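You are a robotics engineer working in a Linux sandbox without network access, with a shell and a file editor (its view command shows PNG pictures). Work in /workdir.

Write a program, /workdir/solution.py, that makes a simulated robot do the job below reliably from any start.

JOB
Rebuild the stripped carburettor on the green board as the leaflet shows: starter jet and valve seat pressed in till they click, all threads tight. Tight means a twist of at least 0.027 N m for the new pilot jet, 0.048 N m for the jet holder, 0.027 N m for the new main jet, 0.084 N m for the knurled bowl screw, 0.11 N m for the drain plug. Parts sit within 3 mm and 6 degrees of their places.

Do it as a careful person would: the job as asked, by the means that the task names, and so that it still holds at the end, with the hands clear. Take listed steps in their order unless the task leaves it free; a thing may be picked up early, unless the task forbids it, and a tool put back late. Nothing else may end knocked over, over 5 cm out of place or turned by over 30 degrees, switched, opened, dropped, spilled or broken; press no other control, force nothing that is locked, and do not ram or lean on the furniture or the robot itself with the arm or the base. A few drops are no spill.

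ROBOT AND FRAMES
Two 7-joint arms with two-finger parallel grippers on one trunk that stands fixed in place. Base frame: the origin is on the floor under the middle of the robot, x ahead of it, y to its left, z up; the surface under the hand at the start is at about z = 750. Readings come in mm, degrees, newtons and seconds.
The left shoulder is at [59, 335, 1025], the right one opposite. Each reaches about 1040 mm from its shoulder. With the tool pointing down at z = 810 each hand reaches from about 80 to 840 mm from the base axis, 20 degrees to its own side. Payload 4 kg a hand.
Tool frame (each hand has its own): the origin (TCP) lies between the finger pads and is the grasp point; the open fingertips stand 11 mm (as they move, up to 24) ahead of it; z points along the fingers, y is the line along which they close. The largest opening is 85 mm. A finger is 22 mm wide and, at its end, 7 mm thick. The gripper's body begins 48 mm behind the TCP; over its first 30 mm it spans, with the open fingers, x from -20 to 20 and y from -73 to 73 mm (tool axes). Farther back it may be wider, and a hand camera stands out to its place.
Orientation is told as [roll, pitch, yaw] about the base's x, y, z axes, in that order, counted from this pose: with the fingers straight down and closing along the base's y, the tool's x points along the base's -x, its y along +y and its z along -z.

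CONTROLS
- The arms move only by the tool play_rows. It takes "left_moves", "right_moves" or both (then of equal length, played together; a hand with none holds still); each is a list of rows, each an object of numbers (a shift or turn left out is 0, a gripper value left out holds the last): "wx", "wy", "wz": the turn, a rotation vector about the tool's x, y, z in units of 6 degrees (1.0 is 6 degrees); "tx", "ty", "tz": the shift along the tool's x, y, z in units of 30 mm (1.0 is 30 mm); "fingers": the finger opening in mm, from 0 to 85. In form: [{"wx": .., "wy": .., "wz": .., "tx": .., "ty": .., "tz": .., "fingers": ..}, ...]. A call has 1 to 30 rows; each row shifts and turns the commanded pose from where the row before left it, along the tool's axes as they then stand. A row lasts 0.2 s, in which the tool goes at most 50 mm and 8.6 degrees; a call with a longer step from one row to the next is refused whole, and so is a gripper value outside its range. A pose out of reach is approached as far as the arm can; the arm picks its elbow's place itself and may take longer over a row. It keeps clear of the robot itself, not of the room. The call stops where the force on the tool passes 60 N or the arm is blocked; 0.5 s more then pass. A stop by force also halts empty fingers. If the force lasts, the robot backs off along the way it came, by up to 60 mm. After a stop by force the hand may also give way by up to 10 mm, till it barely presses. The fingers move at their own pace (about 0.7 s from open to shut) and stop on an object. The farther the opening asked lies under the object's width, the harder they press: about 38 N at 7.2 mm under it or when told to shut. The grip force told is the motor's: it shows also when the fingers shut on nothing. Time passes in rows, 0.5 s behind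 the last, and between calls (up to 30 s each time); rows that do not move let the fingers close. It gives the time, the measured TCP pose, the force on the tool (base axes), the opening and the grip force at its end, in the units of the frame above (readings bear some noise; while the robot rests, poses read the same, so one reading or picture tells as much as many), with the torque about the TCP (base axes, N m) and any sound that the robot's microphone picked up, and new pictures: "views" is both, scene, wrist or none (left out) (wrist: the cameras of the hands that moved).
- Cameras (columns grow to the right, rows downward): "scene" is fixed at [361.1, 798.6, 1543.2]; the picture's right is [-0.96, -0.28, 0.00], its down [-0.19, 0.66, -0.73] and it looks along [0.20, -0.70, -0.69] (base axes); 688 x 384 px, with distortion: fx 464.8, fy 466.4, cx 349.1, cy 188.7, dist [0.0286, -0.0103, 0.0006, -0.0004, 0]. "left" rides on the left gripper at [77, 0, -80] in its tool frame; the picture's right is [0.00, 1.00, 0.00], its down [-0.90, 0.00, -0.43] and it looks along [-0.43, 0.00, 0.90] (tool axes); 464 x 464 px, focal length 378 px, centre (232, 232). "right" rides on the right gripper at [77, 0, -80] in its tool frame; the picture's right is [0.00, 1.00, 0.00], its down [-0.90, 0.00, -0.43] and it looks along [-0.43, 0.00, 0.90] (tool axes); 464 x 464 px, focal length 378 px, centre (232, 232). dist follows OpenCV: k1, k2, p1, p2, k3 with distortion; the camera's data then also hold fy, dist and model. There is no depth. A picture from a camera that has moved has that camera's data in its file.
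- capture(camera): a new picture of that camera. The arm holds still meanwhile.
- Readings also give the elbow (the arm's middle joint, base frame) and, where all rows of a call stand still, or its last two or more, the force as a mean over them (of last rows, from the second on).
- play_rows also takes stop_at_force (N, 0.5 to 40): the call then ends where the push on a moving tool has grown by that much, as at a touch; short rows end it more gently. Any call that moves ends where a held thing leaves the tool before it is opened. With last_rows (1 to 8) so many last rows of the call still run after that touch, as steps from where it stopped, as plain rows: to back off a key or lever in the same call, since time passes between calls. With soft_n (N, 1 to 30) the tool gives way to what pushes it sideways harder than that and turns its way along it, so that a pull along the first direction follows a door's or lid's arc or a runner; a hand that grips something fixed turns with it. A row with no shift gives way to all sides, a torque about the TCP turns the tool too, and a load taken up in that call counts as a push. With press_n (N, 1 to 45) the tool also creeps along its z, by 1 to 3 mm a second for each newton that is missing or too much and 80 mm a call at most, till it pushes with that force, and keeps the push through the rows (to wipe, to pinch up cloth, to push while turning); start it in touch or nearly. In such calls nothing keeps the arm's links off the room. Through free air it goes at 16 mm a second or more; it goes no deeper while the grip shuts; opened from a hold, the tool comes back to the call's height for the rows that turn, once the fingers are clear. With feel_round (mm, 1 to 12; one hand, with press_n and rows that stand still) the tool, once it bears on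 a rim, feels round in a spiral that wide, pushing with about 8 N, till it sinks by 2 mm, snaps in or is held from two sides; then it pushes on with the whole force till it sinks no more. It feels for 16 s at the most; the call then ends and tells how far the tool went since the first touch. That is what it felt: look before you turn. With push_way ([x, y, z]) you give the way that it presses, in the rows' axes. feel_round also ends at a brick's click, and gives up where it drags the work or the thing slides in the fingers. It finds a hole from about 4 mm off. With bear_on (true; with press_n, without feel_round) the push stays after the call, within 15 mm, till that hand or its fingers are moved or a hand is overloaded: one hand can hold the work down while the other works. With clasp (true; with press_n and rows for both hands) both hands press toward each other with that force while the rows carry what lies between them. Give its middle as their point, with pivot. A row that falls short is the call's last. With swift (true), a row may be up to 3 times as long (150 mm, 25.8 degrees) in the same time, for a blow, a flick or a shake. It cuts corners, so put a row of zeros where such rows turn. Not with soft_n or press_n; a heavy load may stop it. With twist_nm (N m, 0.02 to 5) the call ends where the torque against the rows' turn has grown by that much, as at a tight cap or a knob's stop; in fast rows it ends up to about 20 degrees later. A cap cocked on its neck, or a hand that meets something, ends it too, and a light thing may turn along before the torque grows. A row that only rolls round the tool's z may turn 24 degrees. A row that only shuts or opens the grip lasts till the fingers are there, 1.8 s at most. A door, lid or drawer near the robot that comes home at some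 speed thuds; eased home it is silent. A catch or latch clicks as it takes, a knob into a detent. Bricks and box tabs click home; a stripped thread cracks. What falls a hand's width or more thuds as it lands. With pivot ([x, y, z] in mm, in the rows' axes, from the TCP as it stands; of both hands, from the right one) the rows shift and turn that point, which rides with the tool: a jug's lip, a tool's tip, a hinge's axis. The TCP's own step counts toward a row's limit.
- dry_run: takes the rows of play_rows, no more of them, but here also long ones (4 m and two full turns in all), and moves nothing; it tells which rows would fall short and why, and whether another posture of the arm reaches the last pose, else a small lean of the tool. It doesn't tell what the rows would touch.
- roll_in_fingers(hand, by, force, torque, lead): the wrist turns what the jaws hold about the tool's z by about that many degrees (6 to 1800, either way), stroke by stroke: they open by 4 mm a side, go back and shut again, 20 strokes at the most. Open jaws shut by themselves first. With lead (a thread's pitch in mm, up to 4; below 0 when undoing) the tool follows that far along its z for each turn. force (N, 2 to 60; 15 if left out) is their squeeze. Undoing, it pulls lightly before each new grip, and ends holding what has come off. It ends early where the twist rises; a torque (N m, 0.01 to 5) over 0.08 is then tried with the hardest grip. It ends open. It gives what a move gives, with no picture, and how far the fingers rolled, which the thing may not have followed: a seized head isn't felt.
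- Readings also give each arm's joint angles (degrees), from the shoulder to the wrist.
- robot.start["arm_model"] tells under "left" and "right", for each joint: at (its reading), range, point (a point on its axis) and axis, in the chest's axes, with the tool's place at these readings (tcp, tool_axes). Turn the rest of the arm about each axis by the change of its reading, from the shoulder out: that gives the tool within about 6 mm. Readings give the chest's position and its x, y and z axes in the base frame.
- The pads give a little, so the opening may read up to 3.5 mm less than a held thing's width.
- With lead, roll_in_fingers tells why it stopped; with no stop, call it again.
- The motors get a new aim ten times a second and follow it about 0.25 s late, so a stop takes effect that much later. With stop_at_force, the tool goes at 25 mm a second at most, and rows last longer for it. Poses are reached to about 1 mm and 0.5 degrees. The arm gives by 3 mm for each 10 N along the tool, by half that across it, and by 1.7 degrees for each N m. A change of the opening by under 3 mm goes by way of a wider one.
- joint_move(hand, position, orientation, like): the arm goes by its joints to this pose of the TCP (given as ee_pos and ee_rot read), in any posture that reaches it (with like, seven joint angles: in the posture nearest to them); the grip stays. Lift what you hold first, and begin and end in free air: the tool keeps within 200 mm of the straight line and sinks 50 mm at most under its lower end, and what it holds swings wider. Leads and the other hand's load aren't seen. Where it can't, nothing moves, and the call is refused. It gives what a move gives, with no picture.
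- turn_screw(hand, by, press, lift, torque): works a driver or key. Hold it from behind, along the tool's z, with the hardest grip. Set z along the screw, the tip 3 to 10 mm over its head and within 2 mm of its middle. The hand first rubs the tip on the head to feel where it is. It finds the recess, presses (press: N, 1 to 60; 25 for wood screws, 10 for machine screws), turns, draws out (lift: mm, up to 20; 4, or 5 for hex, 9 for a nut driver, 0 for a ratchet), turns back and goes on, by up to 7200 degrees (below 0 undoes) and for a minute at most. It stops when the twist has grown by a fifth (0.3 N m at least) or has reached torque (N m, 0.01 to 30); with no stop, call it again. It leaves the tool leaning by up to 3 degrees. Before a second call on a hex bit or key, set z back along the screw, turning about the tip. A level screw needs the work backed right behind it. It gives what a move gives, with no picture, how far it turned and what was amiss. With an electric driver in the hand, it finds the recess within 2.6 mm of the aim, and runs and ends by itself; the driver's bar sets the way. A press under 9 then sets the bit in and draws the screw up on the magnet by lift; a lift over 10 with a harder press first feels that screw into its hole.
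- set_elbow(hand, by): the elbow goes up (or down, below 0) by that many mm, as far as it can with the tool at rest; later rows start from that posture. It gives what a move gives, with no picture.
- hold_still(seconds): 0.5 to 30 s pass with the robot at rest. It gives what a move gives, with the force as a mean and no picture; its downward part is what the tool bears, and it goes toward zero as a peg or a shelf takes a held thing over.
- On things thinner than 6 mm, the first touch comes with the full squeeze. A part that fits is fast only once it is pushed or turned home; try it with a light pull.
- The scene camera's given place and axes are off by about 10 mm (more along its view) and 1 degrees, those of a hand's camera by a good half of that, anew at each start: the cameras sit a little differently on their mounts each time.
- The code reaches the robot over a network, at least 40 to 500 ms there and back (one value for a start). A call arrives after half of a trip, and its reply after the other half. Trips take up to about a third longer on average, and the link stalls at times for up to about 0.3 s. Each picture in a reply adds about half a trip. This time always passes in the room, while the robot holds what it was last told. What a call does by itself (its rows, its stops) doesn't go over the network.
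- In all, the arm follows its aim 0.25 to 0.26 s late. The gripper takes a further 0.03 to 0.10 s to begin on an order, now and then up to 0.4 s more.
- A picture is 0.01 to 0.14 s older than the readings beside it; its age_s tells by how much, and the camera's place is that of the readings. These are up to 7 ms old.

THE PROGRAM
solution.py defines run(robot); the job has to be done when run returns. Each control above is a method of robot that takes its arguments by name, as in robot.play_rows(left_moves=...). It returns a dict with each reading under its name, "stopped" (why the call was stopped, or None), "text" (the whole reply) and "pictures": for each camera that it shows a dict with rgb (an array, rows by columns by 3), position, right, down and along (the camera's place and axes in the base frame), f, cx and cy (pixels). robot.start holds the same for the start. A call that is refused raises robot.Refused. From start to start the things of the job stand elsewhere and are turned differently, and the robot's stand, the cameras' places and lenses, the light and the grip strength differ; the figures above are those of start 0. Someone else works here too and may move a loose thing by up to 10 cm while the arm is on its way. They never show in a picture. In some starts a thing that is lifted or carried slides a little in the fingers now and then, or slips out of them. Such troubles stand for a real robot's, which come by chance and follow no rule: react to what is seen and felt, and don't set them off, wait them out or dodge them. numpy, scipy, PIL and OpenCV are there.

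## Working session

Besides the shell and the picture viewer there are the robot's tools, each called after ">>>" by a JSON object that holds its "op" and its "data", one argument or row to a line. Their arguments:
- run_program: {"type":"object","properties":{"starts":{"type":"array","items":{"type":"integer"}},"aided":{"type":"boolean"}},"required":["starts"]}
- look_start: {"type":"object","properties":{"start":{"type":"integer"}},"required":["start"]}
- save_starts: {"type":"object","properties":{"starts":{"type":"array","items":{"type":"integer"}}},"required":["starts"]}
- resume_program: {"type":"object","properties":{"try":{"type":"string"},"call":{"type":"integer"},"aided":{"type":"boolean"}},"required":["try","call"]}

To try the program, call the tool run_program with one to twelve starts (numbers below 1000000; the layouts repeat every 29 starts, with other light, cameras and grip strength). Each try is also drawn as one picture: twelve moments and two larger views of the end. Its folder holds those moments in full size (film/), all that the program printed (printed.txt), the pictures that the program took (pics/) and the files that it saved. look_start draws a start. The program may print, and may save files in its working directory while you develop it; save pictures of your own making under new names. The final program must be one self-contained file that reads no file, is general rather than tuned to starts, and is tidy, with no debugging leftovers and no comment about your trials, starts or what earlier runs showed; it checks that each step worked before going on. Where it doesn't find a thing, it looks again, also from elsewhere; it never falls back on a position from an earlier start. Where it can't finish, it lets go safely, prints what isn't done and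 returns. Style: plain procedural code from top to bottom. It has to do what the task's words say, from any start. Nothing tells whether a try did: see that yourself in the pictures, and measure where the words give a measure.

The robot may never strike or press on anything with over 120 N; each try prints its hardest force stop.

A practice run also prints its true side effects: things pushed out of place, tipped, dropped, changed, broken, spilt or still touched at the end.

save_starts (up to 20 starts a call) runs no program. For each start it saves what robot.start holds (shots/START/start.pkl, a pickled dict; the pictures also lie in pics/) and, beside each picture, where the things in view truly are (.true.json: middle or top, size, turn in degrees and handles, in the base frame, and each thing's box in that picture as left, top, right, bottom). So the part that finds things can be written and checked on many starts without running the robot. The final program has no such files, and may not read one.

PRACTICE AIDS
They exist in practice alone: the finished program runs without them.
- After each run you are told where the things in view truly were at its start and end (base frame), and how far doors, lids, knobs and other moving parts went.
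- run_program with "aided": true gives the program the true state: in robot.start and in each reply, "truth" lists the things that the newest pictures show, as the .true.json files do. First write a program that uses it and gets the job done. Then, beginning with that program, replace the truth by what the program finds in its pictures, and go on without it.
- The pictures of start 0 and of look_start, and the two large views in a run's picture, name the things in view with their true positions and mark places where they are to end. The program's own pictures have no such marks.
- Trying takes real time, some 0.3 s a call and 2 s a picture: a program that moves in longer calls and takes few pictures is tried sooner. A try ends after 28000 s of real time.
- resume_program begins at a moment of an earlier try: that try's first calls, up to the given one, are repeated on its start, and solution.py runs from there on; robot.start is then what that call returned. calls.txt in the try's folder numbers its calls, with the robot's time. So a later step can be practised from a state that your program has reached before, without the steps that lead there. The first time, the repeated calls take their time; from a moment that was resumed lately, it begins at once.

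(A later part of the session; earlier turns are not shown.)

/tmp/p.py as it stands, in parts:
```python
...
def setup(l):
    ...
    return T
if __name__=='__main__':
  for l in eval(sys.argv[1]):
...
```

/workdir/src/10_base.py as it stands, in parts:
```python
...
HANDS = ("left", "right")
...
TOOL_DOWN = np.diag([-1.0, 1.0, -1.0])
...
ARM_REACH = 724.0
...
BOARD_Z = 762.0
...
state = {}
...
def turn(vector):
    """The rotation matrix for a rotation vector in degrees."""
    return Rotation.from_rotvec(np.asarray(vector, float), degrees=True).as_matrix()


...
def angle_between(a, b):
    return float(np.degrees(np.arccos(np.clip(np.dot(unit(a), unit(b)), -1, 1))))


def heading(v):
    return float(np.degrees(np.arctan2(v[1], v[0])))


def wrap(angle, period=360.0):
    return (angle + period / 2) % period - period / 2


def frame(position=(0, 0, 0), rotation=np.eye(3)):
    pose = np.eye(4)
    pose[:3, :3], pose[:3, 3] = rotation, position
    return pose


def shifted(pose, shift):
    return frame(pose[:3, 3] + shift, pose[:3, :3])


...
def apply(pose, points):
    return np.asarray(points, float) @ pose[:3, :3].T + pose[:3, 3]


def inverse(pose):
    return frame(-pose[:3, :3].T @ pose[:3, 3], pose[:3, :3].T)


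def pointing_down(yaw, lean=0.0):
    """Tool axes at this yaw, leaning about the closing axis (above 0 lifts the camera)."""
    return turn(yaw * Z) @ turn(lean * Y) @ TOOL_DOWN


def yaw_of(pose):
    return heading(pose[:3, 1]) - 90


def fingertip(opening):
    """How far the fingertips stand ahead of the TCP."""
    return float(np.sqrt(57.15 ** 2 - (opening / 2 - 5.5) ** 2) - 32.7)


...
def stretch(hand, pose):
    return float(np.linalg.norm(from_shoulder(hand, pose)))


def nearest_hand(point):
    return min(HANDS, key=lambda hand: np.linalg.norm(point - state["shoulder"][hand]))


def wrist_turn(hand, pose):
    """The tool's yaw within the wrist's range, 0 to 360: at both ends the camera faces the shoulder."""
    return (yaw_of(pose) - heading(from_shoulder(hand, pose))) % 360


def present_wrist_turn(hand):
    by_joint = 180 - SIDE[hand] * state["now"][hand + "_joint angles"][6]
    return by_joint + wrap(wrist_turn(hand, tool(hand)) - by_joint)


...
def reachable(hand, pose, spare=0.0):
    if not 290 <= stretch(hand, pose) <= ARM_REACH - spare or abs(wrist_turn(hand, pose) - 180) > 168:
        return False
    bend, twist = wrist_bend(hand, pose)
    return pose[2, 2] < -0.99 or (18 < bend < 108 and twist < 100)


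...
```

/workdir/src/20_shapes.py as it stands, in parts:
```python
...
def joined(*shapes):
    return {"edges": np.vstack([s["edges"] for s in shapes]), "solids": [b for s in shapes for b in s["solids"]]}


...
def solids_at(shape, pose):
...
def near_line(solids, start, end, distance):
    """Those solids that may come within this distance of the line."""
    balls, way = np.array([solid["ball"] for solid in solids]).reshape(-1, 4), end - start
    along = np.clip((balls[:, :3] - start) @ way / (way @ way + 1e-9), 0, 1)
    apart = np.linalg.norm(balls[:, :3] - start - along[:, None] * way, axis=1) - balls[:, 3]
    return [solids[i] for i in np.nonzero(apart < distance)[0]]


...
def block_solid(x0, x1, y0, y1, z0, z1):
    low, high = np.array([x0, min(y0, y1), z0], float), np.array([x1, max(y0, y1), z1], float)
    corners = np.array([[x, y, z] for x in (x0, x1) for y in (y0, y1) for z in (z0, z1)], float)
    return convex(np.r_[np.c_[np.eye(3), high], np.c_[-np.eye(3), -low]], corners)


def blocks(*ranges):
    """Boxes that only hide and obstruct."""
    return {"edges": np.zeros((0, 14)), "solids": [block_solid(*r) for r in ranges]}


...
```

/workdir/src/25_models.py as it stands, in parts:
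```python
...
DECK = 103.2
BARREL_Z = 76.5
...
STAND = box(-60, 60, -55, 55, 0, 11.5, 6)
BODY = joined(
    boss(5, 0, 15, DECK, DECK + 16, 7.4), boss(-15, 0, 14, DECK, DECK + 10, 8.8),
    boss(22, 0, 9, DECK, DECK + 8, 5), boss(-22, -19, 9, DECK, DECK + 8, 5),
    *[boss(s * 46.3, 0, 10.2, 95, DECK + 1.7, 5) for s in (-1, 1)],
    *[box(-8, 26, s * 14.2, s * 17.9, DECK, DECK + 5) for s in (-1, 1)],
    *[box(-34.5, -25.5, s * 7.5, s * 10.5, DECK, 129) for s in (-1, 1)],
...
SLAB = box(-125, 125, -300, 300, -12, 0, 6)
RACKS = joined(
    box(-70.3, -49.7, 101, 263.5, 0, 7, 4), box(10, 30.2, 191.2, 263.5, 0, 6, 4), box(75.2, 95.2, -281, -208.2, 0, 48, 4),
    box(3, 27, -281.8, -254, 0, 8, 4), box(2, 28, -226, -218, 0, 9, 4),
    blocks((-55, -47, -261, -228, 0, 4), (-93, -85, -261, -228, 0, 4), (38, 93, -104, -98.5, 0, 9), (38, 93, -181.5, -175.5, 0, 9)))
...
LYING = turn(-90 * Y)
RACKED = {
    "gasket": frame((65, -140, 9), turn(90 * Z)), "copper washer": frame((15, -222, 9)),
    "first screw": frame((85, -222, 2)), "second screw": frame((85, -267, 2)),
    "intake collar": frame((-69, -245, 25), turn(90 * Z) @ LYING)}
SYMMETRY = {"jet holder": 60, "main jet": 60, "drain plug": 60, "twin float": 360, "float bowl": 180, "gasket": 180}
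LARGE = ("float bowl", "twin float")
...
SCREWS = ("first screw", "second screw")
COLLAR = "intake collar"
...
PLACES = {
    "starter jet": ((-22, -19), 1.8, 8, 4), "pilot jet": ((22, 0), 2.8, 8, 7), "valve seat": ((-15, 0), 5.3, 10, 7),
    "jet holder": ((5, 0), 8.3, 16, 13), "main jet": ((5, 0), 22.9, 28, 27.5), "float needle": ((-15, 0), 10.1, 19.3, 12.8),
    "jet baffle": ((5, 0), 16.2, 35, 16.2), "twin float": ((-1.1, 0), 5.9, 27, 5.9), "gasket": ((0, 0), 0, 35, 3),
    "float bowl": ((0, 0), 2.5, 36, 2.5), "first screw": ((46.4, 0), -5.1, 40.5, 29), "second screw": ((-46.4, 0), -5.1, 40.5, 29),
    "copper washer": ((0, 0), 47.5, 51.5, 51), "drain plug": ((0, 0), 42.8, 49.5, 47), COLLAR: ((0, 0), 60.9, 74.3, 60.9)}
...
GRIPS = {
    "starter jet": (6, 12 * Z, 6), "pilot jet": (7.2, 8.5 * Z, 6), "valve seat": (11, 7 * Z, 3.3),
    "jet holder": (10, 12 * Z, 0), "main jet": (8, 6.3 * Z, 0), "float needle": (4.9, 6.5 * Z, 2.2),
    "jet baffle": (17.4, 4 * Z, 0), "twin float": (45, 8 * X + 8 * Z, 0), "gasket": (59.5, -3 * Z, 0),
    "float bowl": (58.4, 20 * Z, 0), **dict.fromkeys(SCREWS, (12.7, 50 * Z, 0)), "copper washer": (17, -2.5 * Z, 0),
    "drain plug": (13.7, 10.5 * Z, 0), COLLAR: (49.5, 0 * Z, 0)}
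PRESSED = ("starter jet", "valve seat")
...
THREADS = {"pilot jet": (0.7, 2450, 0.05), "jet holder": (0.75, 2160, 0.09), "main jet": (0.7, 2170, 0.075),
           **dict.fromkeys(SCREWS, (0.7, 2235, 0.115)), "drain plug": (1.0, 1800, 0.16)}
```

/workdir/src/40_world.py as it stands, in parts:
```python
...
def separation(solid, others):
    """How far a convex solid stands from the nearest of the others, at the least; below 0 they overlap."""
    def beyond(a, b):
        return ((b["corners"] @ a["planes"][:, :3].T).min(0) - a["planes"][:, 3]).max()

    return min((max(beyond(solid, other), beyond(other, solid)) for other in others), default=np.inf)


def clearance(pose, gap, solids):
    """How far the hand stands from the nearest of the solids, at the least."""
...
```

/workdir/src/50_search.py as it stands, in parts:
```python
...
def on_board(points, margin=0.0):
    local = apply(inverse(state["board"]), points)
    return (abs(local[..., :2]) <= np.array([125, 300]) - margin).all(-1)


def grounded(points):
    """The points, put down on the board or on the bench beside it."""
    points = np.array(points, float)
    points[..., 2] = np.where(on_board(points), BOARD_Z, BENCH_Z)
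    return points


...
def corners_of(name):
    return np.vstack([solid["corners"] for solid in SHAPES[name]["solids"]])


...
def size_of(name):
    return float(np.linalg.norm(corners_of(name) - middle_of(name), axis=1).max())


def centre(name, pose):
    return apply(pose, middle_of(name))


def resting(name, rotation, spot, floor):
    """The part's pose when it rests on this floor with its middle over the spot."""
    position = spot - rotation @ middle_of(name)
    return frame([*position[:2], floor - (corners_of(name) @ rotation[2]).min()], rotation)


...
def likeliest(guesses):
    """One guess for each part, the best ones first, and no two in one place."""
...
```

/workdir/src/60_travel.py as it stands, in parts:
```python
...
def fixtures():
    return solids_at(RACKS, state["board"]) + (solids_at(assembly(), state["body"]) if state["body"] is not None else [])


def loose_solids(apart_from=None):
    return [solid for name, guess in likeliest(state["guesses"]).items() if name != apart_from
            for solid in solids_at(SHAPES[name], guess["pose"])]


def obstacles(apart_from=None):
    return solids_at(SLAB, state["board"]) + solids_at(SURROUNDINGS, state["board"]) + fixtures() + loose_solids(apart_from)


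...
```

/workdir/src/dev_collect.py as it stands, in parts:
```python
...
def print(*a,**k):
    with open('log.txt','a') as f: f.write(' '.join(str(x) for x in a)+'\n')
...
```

```bash
cd /workdir
cat > src/70_plan.py <<'EOF'


# ---------------------------------------------------------------- planning grips
# A hold is the tool's pose in the part's frame. In the frame of a part that lies on its side, x points up.

def home(name, foot=None):
    """The part's pose in the body's frame when it is home, or on its way there with its foot at this height."""
    (x, y), final = PLACES[name][:2]
    foot = final if foot is None else foot
    if name == COLLAR:
        return frame((foot, 0, BARREL_Z), turn(180 * Z) @ LYING)
    pose = frame((x, y, DECK + foot))
    if name != "float bowl" and "float bowl" in state["fitted"]:
        return state["fitted"]["float bowl"] @ inverse(home("float bowl")) @ pose
    return pose


def spins(pose, period):
    return [pose @ frame(rotation=turn(spin * Z)) for spin in range(0, 360, period)]


def upright_hold(name, lean, offset, rise=0.0):
    width, point, _ = GRIPS[name]
    axes = pointing_down(0, lean)
    rise += max(8.5 * np.sin(np.radians(abs(lean))) - 1.5, 0)
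    return frame(point + rise * Z - axes @ [offset, 0, fingertip(width)], axes)


def sideways_hold(name, lean, height):
    """The fingers just clear of the ground on which the part lies, and end at this height over its foot."""
    width, axes = GRIPS[name][0], pointing_down(0, lean)
    corners = np.array([(s * x, 0, fingertip(width) - back) for s in (-1, 1) for x, back in ((8.5, 0), (11, 2.8))]) @ axes.T
    return frame(np.array([max(1 - width / 2, -4), 0, height]) - corners.min(0), axes)


def fitting_holds(name):
    """The holds with which the part can be put in its place, each with a cost."""
    width, _, offset = GRIPS[name]
    if name == COLLAR:
        return [(abs(lean - 65) / 10, hold) for lean in (73, 65, 55, 45, 30)
                for hold in spins(frame(rotation=pointing_down(0, lean)) @ frame((7 - fingertip(width)) * Z), 180)]
    leans = (0,) if name in PRESSED or name in THREADS and name not in SCREWS else (0, -10, 10, -20, 20)
    return [(abs(lean) / 5, frame(rotation=turn(spin * Z)) @ upright_hold(name, lean, side))
            for lean in leans for side in {offset, -offset} for spin in range(0, SYMMETRY.get(name, 1), 180)]


def lies_of(name, pose):
    """The poses in which the part looks the same as in this one."""
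    if name == COLLAR and abs(pose[2, 2]) > 0.5:
        return spins(pose @ frame(rotation=turn(180 * X * (pose[2, 2] < 0))), 15)
    if abs(pose[2, 2]) > 0.5:
        return spins(pose, SYMMETRY.get(name, 15))
    lie = pose @ frame(rotation=turn(heading(pose[2, :2]) * Z))
    return [lie, lie @ frame(rotation=turn(180 * X))] if name == COLLAR else [lie]


def open_width(name):
    return GRIPS[name][0] * (1.16 if SYMMETRY.get(name) == 60 else 1) + (12 if size_of(name) > 24 else 6)


def lift_of(name):
    return 60 * Z if name in SCREWS else 25 * Z


def best_poses(poses, gaps, solids, way, preferred_turn=None):
    """For each hand the cost of the best of these tool poses, and that pose. The hand comes and goes by this way."""
    best = {}
    for pose in poses:
        hands = [hand for hand in HANDS if reachable(hand, pose, 2) and reachable(hand, shifted(pose, way))]
        if hands:
            near = near_line(solids, pose[:3, 3], apply(pose, -300 * Z), 120)
            room = min(clearance(pose, gap, near) for gap in gaps)
            for hand in hands if room > 0.3 else ():
                turning = abs(wrist_turn(hand, pose) - (preferred_turn or present_wrist_turn(hand)))
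                cost = 8 / min(room + 1, 9) + turning / (60 if preferred_turn else 300) + max(stretch(hand, pose) - 690, 0) / 20
                best[hand] = min(best.get(hand, (np.inf, None)), (cost, pose), key=lambda option: option[0])
    return best


def plan(name, pose, targets, holds, way=25 * Z, preferred_turn=None):
    """The best way to take the part from its pose to one of the targets, or None."""
    solids, width, options = obstacles(name), GRIPS[name][0], []
    for cost, hold in sorted(holds, key=lambda hold: hold[0]):
        if options and cost > min(option["cost"] for option in options) - 2.5:
            break
        picks = best_poses([lie @ hold for lie in lies_of(name, pose)], (width, open_width(name)), solids, lift_of(name))
        puts = best_poses([target @ hold for target in targets if picks], (width, width + 4), solids, way, preferred_turn)
        options += [{"cost": cost + picks[hand][0] + puts[hand][0] + 0.5 * (hand != state["busy"]), "hand": hand, "name": name,
                     "pick": picks[hand][1], "target": puts[hand][1] @ inverse(hold), "grip": inverse(hold)}
                    for hand in picks.keys() & puts.keys()]
    return min(options, key=lambda option: option["cost"], default=None)


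def way_out(name, body):
    return body[:3, 0] if name == COLLAR else Z


def plan_fitting(name, pose):
    body, (_, _, mouth, held) = state["body"], PLACES[name]
    if name != COLLAR and pose[2, 2] < 0.85:
        return None
    period = 360 if name == COLLAR else SYMMETRY[name] if SYMMETRY.get(name, 0) > 60 else 15
    rolled = name in THREADS and name not in SCREWS and not GRIPS[name][2]
    return plan(name, pose, spins(body @ home(name, held + 1.5), period), fitting_holds(name),
                (mouth - held + 8) * way_out(name, body), 335 if rolled else None)


def free_spots(name):
    """A few spots on the board with room around them, the handiest for both arms first."""
    solids, scored, spots = fixtures() + loose_solids(name), [], []
    for spot in apply(state["board"], [(x, y, 0) for x in range(-100, 101, 15) for y in range(-270, 271, 15)]):
        near = near_line(solids, spot, spot, 90)
        room = separation(block_solid(*np.repeat(spot, 2)), near) - size_of(name)
        apart = np.linalg.norm(spot - state["body"][:3, 3]) - size_of(name)
        if room > 14 and apart > 95:
            reach = max(np.linalg.norm(spot - shoulder) for shoulder in state["shoulder"].values())
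            scored.append((max(reach, 700) - 3 * min(room, 35) - 2 * min(apart, 130), spot))
    for _, spot in sorted(scored, key=lambda pair: pair[0]):
        if all(np.linalg.norm(spot - other) > 40 for other in spots):
            spots.append(spot)
    return spots[:8]


def plan_relay(name, pose):
    """A way to put the part down again, so that it can be fitted from there or is a step nearer to that."""
    spots, length = free_spots(name), np.ptp(corners_of(name)[:, 2])
    righting = [(abs(lean - 30) / 10, hold) for lean in (30, 40, 50) for hold in spins(sideways_hold(name, lean, 1), 180)]
    if pose[2, 2] < -0.5:
        holds = [(rise, frame(rotation=turn(180 * X)) @ upright_hold(name, 0, offset, rise + 2 - length - GRIPS[name][1][2]))
                 for offset in (-6, 6) for rise in (0, 2)]
        targets = [resting(name, turn(yaw * Z) @ turn(125 * Y) @ turn(spin * Z), spots[0], BOARD_Z + 2)
                   for yaw in range(0, 360, 30) for spin in (0, 180)]
        return plan(name, pose, targets, holds)
    standing = [(abs(lean) / 8 + abs(offset) / 4 + rise / 2, upright_hold(name, lean, offset, rise))
                for lean, offset, rise in product((0, -15, 15, -30, 30), (0, -5, 5, -8, 8), (0, 2))]
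    for spot in spots:
        target = frame(spot + Z, turn(heading(spot - state["shoulder"][nearest_hand(spot)]) * Z))
        way = plan_fitting(name, target) and plan(name, pose, spins(target, 15), standing if pose[2, 2] > 0.5 else righting)
        if way:
            return way
    lying = [(abs(lean - 90) / 10 + abs(shift) / 4, hold) for lean in (90, 75, 105) for shift in (0, -4, 4, -8, 8)
             for hold in spins(sideways_hold(name, lean, length * 0.6 - 10 + shift), 180)]
    for spot in spots if pose[2, 2] < 0.5 else ():
        upright = spins(frame(spots[0] + Z), 15)
        targets = [resting(name, turn(yaw * Z) @ LYING, spot, BOARD_Z + 0.5) for yaw in range(0, 360, 30)]
        way = plan(name, pose, [target for target in targets if plan(name, target, upright, righting[:2])], lying)
        if way:
            return way
    return None


def workable(body):
    """Whether the hands reach all places on the body when it stands at this pose."""
    def reach(hands, name):
        point = apply(body @ home(name), GRIPS[name][1] + 28 * Z)
        return any(stretch(hand, frame(point, TOOL_DOWN)) < ARM_REACH - 8 for hand in hands)

    collar = [body @ home(COLLAR, 85) @ hold for _, hold in fitting_holds(COLLAR)[2:6]]
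    return (reach(["right"], "drain plug") and all(reach(HANDS, name) for name in (*PRESSED, *THREADS))
            and any(reachable("right", pose, 8) for pose in collar))


def plan_body_move():
    """The nearest workable pose to which the body can be carried just over the board, or None."""
    body, options = state["body"], []
    points = np.vstack([apply(state["board"], RACKS["edges"][:, :3])]
                       + [solid["corners"] for solid in solids_at(RACKS, state["board"])])
    parts = np.vstack([solid["corners"] for solid in loose_solids()])

    def room(pose, among):
        return (abs(apply(inverse(pose), among)[:, :2]) - [60, 55]).max(1).min()

    for x, y in product(range(-160, 81, 10), range(-200, 201, 10)):
        place = body[:3, 3] + [x, y, 0]
        left, right = (np.linalg.norm((place - state["shoulder"][hand])[:2]) for hand in HANDS)
        if on_board(place, 62) and right < 690:
            options += [(np.hypot(x, y) + abs(spin) + 60 * (left > 675), np.array([x, y, 0.0]), spin) for spin in range(-150, 151, 15)]
    least = min(room(body, np.vstack([points, parts])) - 1, 4)
    for spare in (30, 15, 6):
        for _, shift, spin in sorted(options, key=lambda option: option[0]):
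            way = (frame(body[:3, 3] + s * shift, turn(s * spin * Z) @ body[:3, :3]) for s in np.linspace(1, 0, 10, False))
            goal = next(way)
            if (room(goal, parts) > spare and room(goal, points) > 4 and workable(goal)
                    and all(min(room(pose, parts), room(pose, points)) > least for pose in way)):
                return goal
    return None
EOF
cat > /tmp/q.py <<'EOF'
exec(open('/tmp/p.py').read().split("if __name__")[0])
for l in eval(sys.argv[1]):
    T=setup(l); out=[]; t0=time.time()
    if not workable(state['body']):
        g=plan_body_move()
        if g is None: out.append('NO-BODY-MOVE')
        else:
            out.append('move %s %.0f (%.0fs)'%(g[:2,3]-state['body'][:2,3],wrap(yaw_of(g)-yaw_of(state['body'])),time.time()-t0)); state['body']=g
    for n in PLACES:
        g=likeliest(state['guesses']).get(n); s=''
        for k in range(4):
            p=plan_fitting(n,g['pose'])
            if p: break
            r=plan_relay(n,g['pose'])
            if not r: break
            s+='[%s%.0f %.0f>%.0f]'%(r['hand'][0].upper(),r['cost'],angle_between(r['pick'][:3,2],-Z),angle_between((r['target']@inverse(r['grip']))[:3,2],-Z))
            g['pose']=r['target']
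            if -.9<g['pose'][2,2]<-.3: g['pose']=resting(n,turn(heading(g['pose'][:3,2])*Z)@turn(90*Y),g['pose'][:3,3],762)
            else: g['pose']=resting(n,g['pose'][:3,:3],centre(n,g['pose']),762)
        if s or not p or p['cost']>7: out.append('%s:%s%s'%(n.replace('float ','').replace('jet ','')[:3],s,'%s%.1f'%(p['hand'][0],p['cost']) if p else '-----'))
        state['guesses']=[x for x in state['guesses'] if x['name']!=n]; state['fitted'][n]=home(n)
    print(l,' '.join(out),'%.0fs'%(time.time()-t0),flush=True)
EOF
export OMP_NUM_THREADS=1 OPENBLAS_NUM_THREADS=1; (timeout 550 python3 /tmp/q.py "range(0,15)" > /tmp/o1 2>&1 & timeout 550 python3 /tmp/q.py "range(15,29)" > /tmp/o2 2>&1; wait); cat /tmp/o1 /tmp/o2
```

```text
0  4s
1 val:[L5 0>0]r5.1 nee:[L11 15>15]r5.2 14s
2 move [-20. -50.] 0 (0s) baf:l7.9 5s
3 move [-10. -30.] 0 (2s) pil:[L4 0>0]r3.0 hol:[L2 0>0]r3.0 baf:l7.4 bow:[L7 30>30]l7.1 cop:r7.3 10s
4 move [-50. -50.] -75 (2s) pil:[L2 0>0]r3.0 cop:r7.4 7s
5 move [-90. -70.] 90 (0s) nee:[L6 0>0]l4.9 twi:l8.5 8s
6 nee:[L5 0>0]l5.1 7s
7 move [-60. -20.] 0 (1s) 5s
8 move [-40.  10.] -15 (0s) mai:[L5 0>0]r2.6 5s
9 move [-10.  10.] 0 (0s) pil:[R7 58>30]r3.0 val:l7.5 mai:[L5 2>55][L7 0>0][R7 60>30]r3.0 nee:r7.9 twi:r11.7 cop:r7.1 9s
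10 move [-50. -10.] 0 (1s) dra:[L6 0>0]l2.4 7s
11 move [-30. -20.] -30 (2s) pil:[L5 15>15]r3.1 mai:[R5 0>0]r2.6 8s
12  4s
13 NO-BODY-MOVE sta:----- pil:[L9 1>0][L8 0>0][L8 0>0][L8 0>0]----- val:----- hol:----- mai:----- nee:r11.6 baf:l8.4 gas:----- bow:l7.5 cop:----- dra:----- 24s
14 move [ 0. 10.] -90 (0s) nee:[L8 0>0]l5.2 10s
15 move [-40. -10.] 0 (1s) pil:[L5 15>15]r3.1 hol:[L2 0>0]r2.5 mai:[L3 0>0]r2.7 nee:l11.0 twi:l12.7 7s
16 move [  0. -10.] 75 (0s) 4s
17 NO-BODY-MOVE gas:----- fir:r7.7 cop:----- dra:[R3 0>0]l2.5 int:[R3 0>0][R2 0>0][R2 0>0][R2 0>0]----- 27s
18 move [  0. -10.] -15 (0s) hol:[L10 9>15][L7 60>30]r2.4 6s
19 pil:[L9 62>30]r2.8 hol:l7.5 mai:[L5 15>15]l2.7 nee:l9.9 6s
20 nee:r7.2 4s
21 move [-10. -10.] -60 (0s) nee:l10.1 4s
22 NO-BODY-MOVE hol:----- mai:----- baf:l7.7 twi:l7.2 gas:----- fir:l8.3 sec:[R4 0>0]l4.3 cop:----- dra:----- 11s
23 move [-20.  30.] 15 (0s) 4s
24 move [0. 0.] 30 (0s) val:[R9 11>15][R7 60>30]r4.9 9s
25 move [0. 0.] -15 (0s) 5s
26 move [-70. -10.] -90 (1s) 5s
27 nee:[L6 0>0]r4.9 8s
28 val:[L6 54>30]l5.0 5s
```

```bash
cd /workdir; export OMP_NUM_THREADS=1 OPENBLAS_NUM_THREADS=1
cat > /tmp/plot.py <<'EOF'
exec(open('/tmp/p.py').read().split("if __name__")[0])
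def top(l):
    T=setup(l); im=np.full((400,900,3),255,np.uint8); b=state['board']
    def px(p): p=np.atleast_2d(p); return np.c_[450-(p[:,1]-b[1,3]),200-(p[:,0]-b[0,3])].astype(np.int32)
    for s in solids_at(SLAB,b)+fixtures()+loose_solids(): cv2.polylines(im,[cv2.convexHull(px(s['corners']))],True,(0,0,0))
    for n,g in likeliest(state['guesses']).items(): cv2.putText(im,n.replace('float ','').replace('jet ','')[:3],tuple(px(centre(n,g['pose']))[0]+[6,0]),0,.4,(255,0,0))
    for h in HANDS: cv2.circle(im,tuple(px(state['shoulder'][h])[0]),678,(0,0,255))
    cv2.putText(im,str(l),(5,20),0,.7,(0,0,0)); return im
cv2.imwrite('v/a.png',np.vstack([top(l) for l in eval(sys.argv[1])]))
EOF
python3 /tmp/plot.py "(13,17,22)"
```

```text
(no output)
```

View /workdir/v/a.png

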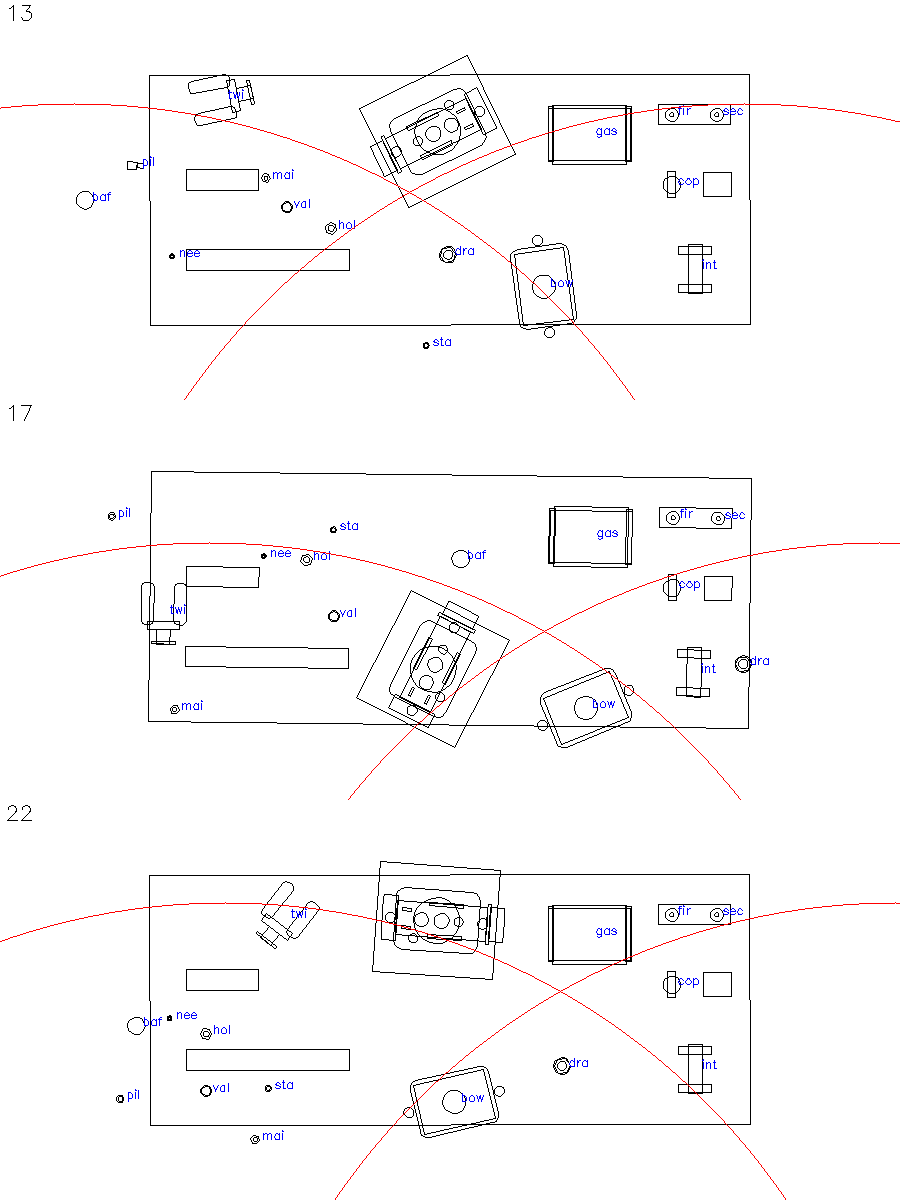

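```bash
cd /workdir
python3 - <<'EOF'
s=open('src/70_plan.py').read()
s=s[:s.index("def free_spots(name):")]+'''def free_places(name, reserved=()):
    """A few poses on the board with room around the part, the handiest for both arms first."""
    (x0, y0, _), (x1, y1, _) = corners_of(name).min(0), corners_of(name).max(0)
    column, solids, scored, places = blocks((x0, x1, y0, y1, 0, 100)), fixtures() + loose_solids(name), [], []
    stands = [solid for pose in (state["body"], *reserved) for solid in solids_at(STAND, pose)]
    for x, y, yaw in product(range(-105, 106, 15), range(-270, 271, 15), (0, 90) if name in LARGE else (0,)):
        pose = state["board"] @ frame((x, y, 1), turn(yaw * Z))
        spot, solid = pose[:3, 3], solids_at(column, pose)[0]
        apart = separation(solid, stands) + size_of(name) / 2
        if apart > 48 and on_board(solid["corners"], 4).all():
            room = separation(solid, near_line(solids, spot, spot, 100))
            reach = max(np.linalg.norm(spot - shoulder) for shoulder in state["shoulder"].values())
            if room > 14:
                scored.append((max(reach, 700) - 3 * min(room, 35) - 2 * min(apart, 80), pose))
    for _, pose in sorted(scored, key=lambda pair: pair[0]):
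        if all(np.linalg.norm(pose[:3, 3] - other[:3, 3]) > 40 for other in places):
            places.append(pose)
    return places[:8]


def plan_relay(name, pose, reserved=()):
    """A way to put the part down again: off the reserved places, or so that it is a step nearer to being fitted."""
    places, length = free_places(name, reserved), np.ptp(corners_of(name)[:, 2])
    if pose[2, 2] < -0.5:
        toppling = [(rise, frame(rotation=turn(180 * X)) @ upright_hold(name, 0, offset, rise + 2 - length - GRIPS[name][1][2]))
                    for offset in (-6, 6) for rise in (0, 2)]
        targets = [resting(name, turn(yaw * Z) @ turn(125 * Y), place[:3, 3], BOARD_Z + 2)
                   for place in places[:2] for yaw in range(0, 360, 30)]
        return plan(name, pose, targets, toppling)
    standing = [(abs(lean) / 8 + abs(offset) / 4 + rise / 2, upright_hold(name, lean, offset, rise))
                for lean, offset, rise in product((0, -15, 15, -30, 30), (0, -5, 5, -8, 8), (0, 2))]
    righting = [(abs(lean - 30) / 10, hold) for lean in (30, 40, 50) for hold in spins(sideways_hold(name, lean, 1), 180)]
    lying = [(abs(lean - 90) / 10 + abs(shift) / 4, hold) for lean in (90, 75, 105) for shift in (0, -4, 4, -8, 8)
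             for hold in spins(sideways_hold(name, lean, length * 0.6 - 10 + shift), 180)]
    for place in places:
        if reserved or plan_fitting(name, place):
            way = plan(name, pose, spins(place, 180 if name in LARGE else 15), standing if pose[2, 2] > 0.5 else righting)
            if way:
                return way
    for place in places if pose[2, 2] < 0.5 else ():
        targets = [resting(name, turn(yaw * Z) @ LYING, place[:3, 3], BOARD_Z + 0.5) for yaw in range(0, 360, 30)]
        way = plan(name, pose, [target for target in targets if plan(name, target, spins(places[0], 15), righting[:2])], lying)
        if way:
            return way
    return None


def workable(body):
    """Whether the hands reach all places on the body when it stands at this pose."""
    def reach(hands, name):
        point = apply(body @ home(name), GRIPS[name][1] + 28 * Z)
        return any(stretch(hand, frame(point, TOOL_DOWN)) < ARM_REACH - 8 for hand in hands)

    collar = [body @ home(COLLAR, 85) @ hold for _, hold in fitting_holds(COLLAR)[2:6]]
    return (reach(["right"], "drain plug") and all(reach(HANDS, name) for name in (*PRESSED, *THREADS))
            and any(reachable("right", pose, 8) for pose in collar))


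def plan_body_move():
    """The way, just over the board, to a near workable pose of the body, and the loose parts that stand in it."""
    body, options, best = state["body"], [], (np.inf, None, None)
    points = {name: apply(guess["pose"], corners_of(name)) for name, guess in likeliest(state["guesses"]).items()}
    racks = np.vstack([apply(state["board"], RACKS["edges"][:, :3]), *[points.pop(name) for name in RACKED if name in points]])

    def room(pose, among):
        return (abs(apply(inverse(pose), among)[:, :2]) - [60, 55]).max(1).min()

    def free(way, among, at_end):
        return room(way[-1], among) > at_end and min(room(pose, among) for pose in way) > min(room(body, among) - 1, 6)

    for x, y in product(range(-180, 81, 10), range(-200, 201, 10)):
        place = body[:3, 3] + [x, y, 0]
        left, right = (np.linalg.norm((place - state["shoulder"][hand])[:2]) for hand in HANDS)
        if on_board(place, 62) and right < 690:
            options += [(np.hypot(x, y) + abs(spin) + 60 * (left > 675), x, y, spin) for spin in range(-150, 151, 15)]
    for cost, x, y, spin in sorted(options):
        if cost > best[0]:
            break
        way = [frame(body[:3, 3] + [s * x, s * y, 0], turn(s * spin * Z) @ body[:3, :3]) for s in np.linspace(0.125, 1, 8)]
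        if free(way, racks, 8) and workable(way[-1]):
            blockers = [name for name in points if not free(way, points[name], 22)]
            best = min(best, (cost + sum(70 + size_of(name) for name in blockers), way, blockers), key=lambda option: option[0])
    return best[1:]
'''
open('src/70_plan.py','w').write(s)
EOF
cat > /tmp/q.py <<'EOF'
exec(open('/tmp/p.py').read().split("if __name__")[0])
def do(n,g,r):
    g['pose']=r['target']
    if -.9<g['pose'][2,2]<-.3: g['pose']=resting(n,turn(heading(g['pose'][:3,2])*Z)@turn(90*Y),g['pose'][:3,3],762)
    else: g['pose']=resting(n,g['pose'][:3,:3],centre(n,g['pose']),762)
    return '[%s%.0f %.0f>%.0f]'%(r['hand'][0].upper(),r['cost'],angle_between(r['pick'][:3,2],-Z),angle_between((r['target']@inverse(r['grip']))[:3,2],-Z))
for l in eval(sys.argv[1]):
    T=setup(l); out=[]; t0=time.time()
    if not workable(state['body']):
        way,bl=plan_body_move()
        if way is None: out.append('NO-BODY-MOVE')
        else:
            for n in bl:
                g=likeliest(state['guesses'])[n]; r=plan_relay(n,g['pose'],way); out.append('clear '+n+(do(n,g,r) if r else 'FAILED'))
            g=way[-1]
            out.append('move %s %.0f (%.0fs)'%(g[:2,3]-state['body'][:2,3],wrap(yaw_of(g)-yaw_of(state['body'])),time.time()-t0)); state['body']=g
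    for n in PLACES:
        g=likeliest(state['guesses']).get(n); s=''
        for k in range(4):
            p=plan_fitting(n,g['pose'])
            if p: break
            r=plan_relay(n,g['pose'])
            if not r: break
            s+=do(n,g,r)
        if s or not p or p['cost']>7: out.append('%s:%s%s'%(n.replace('float ','').replace('jet ','')[:3],s,'%s%.1f'%(p['hand'][0],p['cost']) if p else '-----'))
        state['guesses']=[x for x in state['guesses'] if x['name']!=n]; state['fitted'][n]=home(n)
    print(l,' '.join(out),'%.0fs'%(time.time()-t0),flush=True)
EOF
export OMP_NUM_THREADS=1 OPENBLAS_NUM_THREADS=1; (timeout 550 python3 /tmp/q.py "range(0,15)" > /tmp/o1 2>&1 & timeout 550 python3 /tmp/q.py "range(15,29)" > /tmp/o2 2>&1; wait); cat /tmp/o1 /tmp/o2
```

```text
0  4s
1 val:[R5 0>0]r5.1 nee:[L11 15>15]r5.3 13s
2 move [-20. -50.] 0 (0s) baf:l7.9 5s
3 clear float bowlFAILED move [-30. -10.] 0 (3s) bow:----- 11s
4 clear valve seat[R2 0>0] move [-60. -30.] -60 (3s) cop:r7.4 8s
5 move [-80. -80.] 60 (1s) nee:[L6 0>0]l5.4 twi:l8.3 9s
6 nee:[L5 0>0]l5.1 8s
7 move [-60. -20.] 0 (0s) 5s
8 move [-40.  10.] 0 (0s) mai:[L5 0>0]r2.6 5s
9 move [-30.  30.] 30 (0s) pil:[R7 58>30]r3.0 mai:[L5 2>55][L7 60>30]r2.8 7s
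10 move [-50. -10.] 0 (0s) dra:[L6 0>0]l2.4 6s
11 clear main jet[L3 0>0] move [-30. -10.] 0 (2s) pil:[L5 15>15]l3.9 7s
12  4s
13 clear drain plug[L2 0>0] move [-40. -30.] 0 (3s) pil:[L8 61>30]r3.3 val:[L2 0>0]r5.3 mai:[L5 0>0]r3.2 nee:r11.6 baf:l7.5 cop:r7.1 12s
14 move [0. 0.] -45 (0s) nee:[L8 0>0]r5.1 twi:[L3 22>0]r2.6 18s
15 move [-40.  10.] 15 (0s) pil:[L5 15>15]r3.1 hol:[L3 0>0]r2.7 mai:[L3 0>0]r3.0 nee:l10.3 twi:l11.7 cop:r7.1 5s
16 move [0. 0.] -15 (0s) gas:----- 4s
17 clear float bowl[L4 0>0] move [ 10. -70.] -30 (1s) gas:----- 7s
18 move [0. 0.] -15 (0s) hol:[L10 9>15][L7 60>30]l2.5 7s
19 pil:[L9 62>30]r2.8 hol:l7.5 mai:[L5 15>15]l2.5 nee:l9.9 7s
20 nee:r7.2 5s
21 move [-10.   0.] -60 (1s) nee:l10.1 5s
22 clear float bowl[R3 0>0] move [-140.  -30.] 0 (2s) mai:[L6 0>0]l4.0 gas:r7.1 dra:[L5 15>15]l2.5 10s
23 move [-20.  20.] 15 (0s) 5s
24 move [0. 0.] 30 (0s) val:[R9 11>15][R7 60>30]r4.9 9s
25 move [0. 0.] -15 (0s) 5s
26 move [-70. -10.] -105 (1s) 6s
27 nee:[L6 0>0]r4.9 8s
28 val:[L6 54>30]l5.0 5s
```

```bash
cd /workdir; export OMP_NUM_THREADS=1 OPENBLAS_NUM_THREADS=1; python3 /tmp/plot.py "(3,16,14)"
cat > /tmp/r.py <<'EOF'
exec(open('/tmp/p.py').read().split("if __name__")[0])
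setup(3); way,bl=plan_body_move()
print([ (inverse(state['board'])@p)[:2,3] for p in free_places('float bowl',way)])
EOF
python3 /tmp/r.py
```

```text
[]
```

View /workdir/v/a.png

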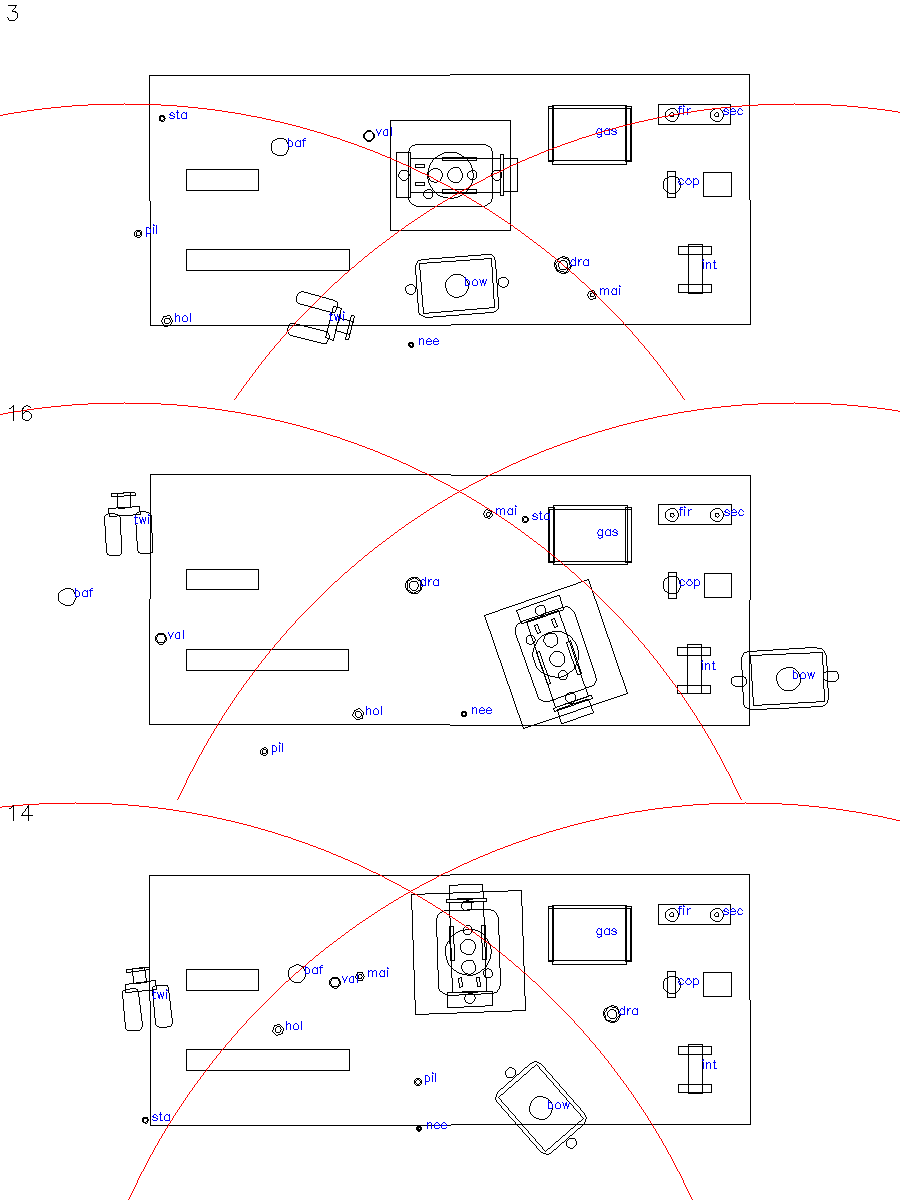

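```bash
cd /workdir
python3 - <<'EOF'
s=open('src/70_plan.py').read()
s=s.replace('''    """A few poses on the board with room around the part, the handiest for both arms first."""''','''    """A few poses on or beside the board with room around the part, the handiest for both arms first."""''')
s=s.replace('''    for x, y, yaw in product(range(-105, 106, 15), range(-270, 271, 15), (0, 90) if name in LARGE else (0,)):
        pose = state["board"] @ frame((x, y, 1), turn(yaw * Z))
        spot, solid = pose[:3, 3], solids_at(column, pose)[0]
        apart = separation(solid, stands) + size_of(name) / 2
        if apart > 48 and on_board(solid["corners"], 4).all():
''','''    for x, y, yaw in product(range(-105, 106, 15), range(-360, 361, 15), (0, 90) if name in LARGE else (0,)):
        spot = grounded(apply(state["board"], [x, y, 0])) + Z
        pose = frame(spot, state["board"][:3, :3] @ turn(yaw * Z))
        solid = solids_at(column, pose)[0]
        apart = separation(solid, stands) + size_of(name) / 2
        if apart > 48 and (on_board(solid["corners"], 4).all() or not on_board(solid["corners"], -20).any()):
''')
s=s.replace("place[:3, 3], BOARD_Z + 2)","place[:3, 3], place[2, 3] + 1)").replace("place[:3, 3], BOARD_Z + 0.5)","place[:3, 3], place[2, 3])")
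s=s[:s.index("def workable(body):")]+'''def crowded(body):
    """The loose parts that the hand cannot get at when the body stands at this pose."""
    solids = solids_at(joined(STAND, blocks((-55, 68, -32, 32, 0, DECK + 40))), body)
    return {name for name, guess in likeliest(state["guesses"]).items()
            if np.linalg.norm(guess["pose"][:3, 3] - body[:3, 3]) < 170 and name != COLLAR and guess["pose"][2, 2] > 0.8
            and not any(clearance(lie @ upright_hold(name, lean, 0), open_width(name), solids) > 2
                        for lean in ((0,) if name in RACKED else (0, 15, -15)) for lie in lies_of(name, guess["pose"]))}


def workable(body):
    """Whether the hands reach all places on the body when it stands at this pose."""
    def reach(hands, name):
        point = apply(body @ home(name), GRIPS[name][1] + 28 * Z)
        return any(stretch(hand, frame(point, TOOL_DOWN)) < ARM_REACH - 8 for hand in hands)

    collar = [body @ home(COLLAR, 85) @ hold for _, hold in fitting_holds(COLLAR)[2:6]]
    return (reach(["right"], "drain plug") and all(reach(HANDS, name) for name in (*PRESSED, *THREADS))
            and any(reachable("right", pose, 8) for pose in collar))


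def plan_body_move():
    """The way, just over the board, to a near workable pose of the body, and the loose parts that stand in it."""
    body, options, best = state["body"], [], (np.inf, None, None)
    points = {name: apply(guess["pose"], corners_of(name)) for name, guess in likeliest(state["guesses"]).items()}
    racks = np.vstack([apply(state["board"], RACKS["edges"][:, :3]), *[points.pop(name) for name in RACKED if name in points]])
    stuck = crowded(body) | set(RACKED)

    def room(pose, among):
        return (abs(apply(inverse(pose), among)[:, :2]) - [60, 55]).max(1).min()

    def free(way, among, at_end):
        return room(way[-1], among) > at_end and min(room(pose, among) for pose in way) > min(room(body, among) - 1, 6)

    for x, y in product(range(-180, 81, 10), range(-200, 201, 10)):
        place = body[:3, 3] + [x, y, 0]
        left, right = (np.linalg.norm((place - state["shoulder"][hand])[:2]) for hand in HANDS)
        if on_board(place, 62) and right < 690:
            options += [(np.hypot(x, y) + abs(spin) + 60 * (left > 675), x, y, spin) for spin in range(-150, 151, 15)]
    for cost, x, y, spin in sorted(options):
        if cost > best[0]:
            break
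        way = [frame(body[:3, 3] + [s * x, s * y, 0], turn(s * spin * Z) @ body[:3, :3]) for s in np.linspace(0.125, 1, 8)]
        if free(way, racks, 8) and workable(way[-1]):
            blockers = {name for name in points if not free(way, points[name], 16)}
            if cost + 70 * len(blockers) < best[0] and not (blockers := blockers | crowded(way[-1])) & stuck:
                cost += sum(70 + size_of(name) for name in blockers)
                best = min(best, (cost, way, sorted(blockers)), key=lambda option: option[0])
    return best[1:]
'''
open('src/70_plan.py','w').write(s)
s=open('/tmp/q.py').read().replace("if not workable(state['body']):","if not workable(state['body']) or crowded(state['body']):").replace("centre(n,g['pose']),762)","centre(n,g['pose']),grounded(centre(n,g['pose']))[2])")
open('/tmp/q.py','w').write(s)
EOF
export OMP_NUM_THREADS=1 OPENBLAS_NUM_THREADS=1; (timeout 550 python3 /tmp/q.py "range(0,15)" > /tmp/o1 2>&1 & timeout 550 python3 /tmp/q.py "range(15,29)" > /tmp/o2 2>&1; wait); cat /tmp/o1 /tmp/o2
```

```text
0  7s
1 val:[R5 0>0]r5.1 nee:[L11 15>15]r5.3 22s
2 move [-20. -50.] 0 (1s) baf:l7.9 8s
3 clear float bowl[R3 0>0] move [-30. -10.] 0 (11s) 17s
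4 clear valve seat[R2 0>0] move [-60. -30.] -60 (6s) cop:r7.4 15s
5 move [-80. -80.] 60 (4s) nee:[L6 0>0]l5.4 twi:l8.3 21s
6 nee:[L5 0>0]l5.1 10s
7 move [-60. -20.] 0 (0s) 8s
8 move [-40.  10.] 0 (0s) mai:[L5 0>0]r2.6 9s
9 move [-30.  30.] 30 (1s) pil:[R7 58>30]r3.0 mai:[L5 2>55][L7 60>30]r2.8 10s
10 move [-50. -10.] 0 (0s) dra:[L6 0>0]l2.4 10s
11 clear main jet[L3 0>0] move [-30. -10.] 0 (4s) pil:[L5 15>15]l3.9 13s
12  8s
13 clear drain plug[L2 0>0] move [-40. -30.] 0 (7s) pil:[L8 61>30]r3.3 val:[L2 0>0]r5.3 mai:[L5 0>0]r3.2 nee:r11.6 baf:l7.5 cop:r7.1 19s
14 move [0. 0.] -45 (0s) nee:[L8 0>0]r5.1 twi:[L3 22>0]r2.6 17s
15 move [-40. -10.] 0 (0s) pil:[L5 15>15]r3.1 hol:[L2 0>0]r2.5 mai:[L3 0>0]r2.6 nee:l11.0 twi:l12.7 9s
16 move [ 0. 20.] -15 (1s) 8s
17 clear float bowl[R3 0>0] move [ 10. -70.] -30 (4s) gas:----- 12s
18 move [0. 0.] -15 (0s) hol:[L9 9>15][L7 60>30]l2.5 13s
19 pil:[L9 62>30]r2.8 hol:l7.5 mai:[L5 15>15]l2.5 nee:l9.9 11s
20 nee:r7.2 8s
21 move [-10.   0.] -60 (3s) nee:l10.1 10s
22 clear float bowl[R3 0>0] move [-140.  -30.] 0 (5s) mai:[R8 15>15]r3.2 gas:r7.1 dra:[L5 15>15]l2.5 21s
23 move [-20.  10.] 15 (0s) 5s
24 move [0. 0.] 30 (1s) val:[R9 11>15][R7 60>30]r4.9 17s
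25 move [0. 0.] -15 (0s) 7s
26 move [-70. -10.] -90 (2s) 10s
27 nee:[L6 0>0]r4.9 13s
28 val:[L6 54>30]l5.0 9s
```

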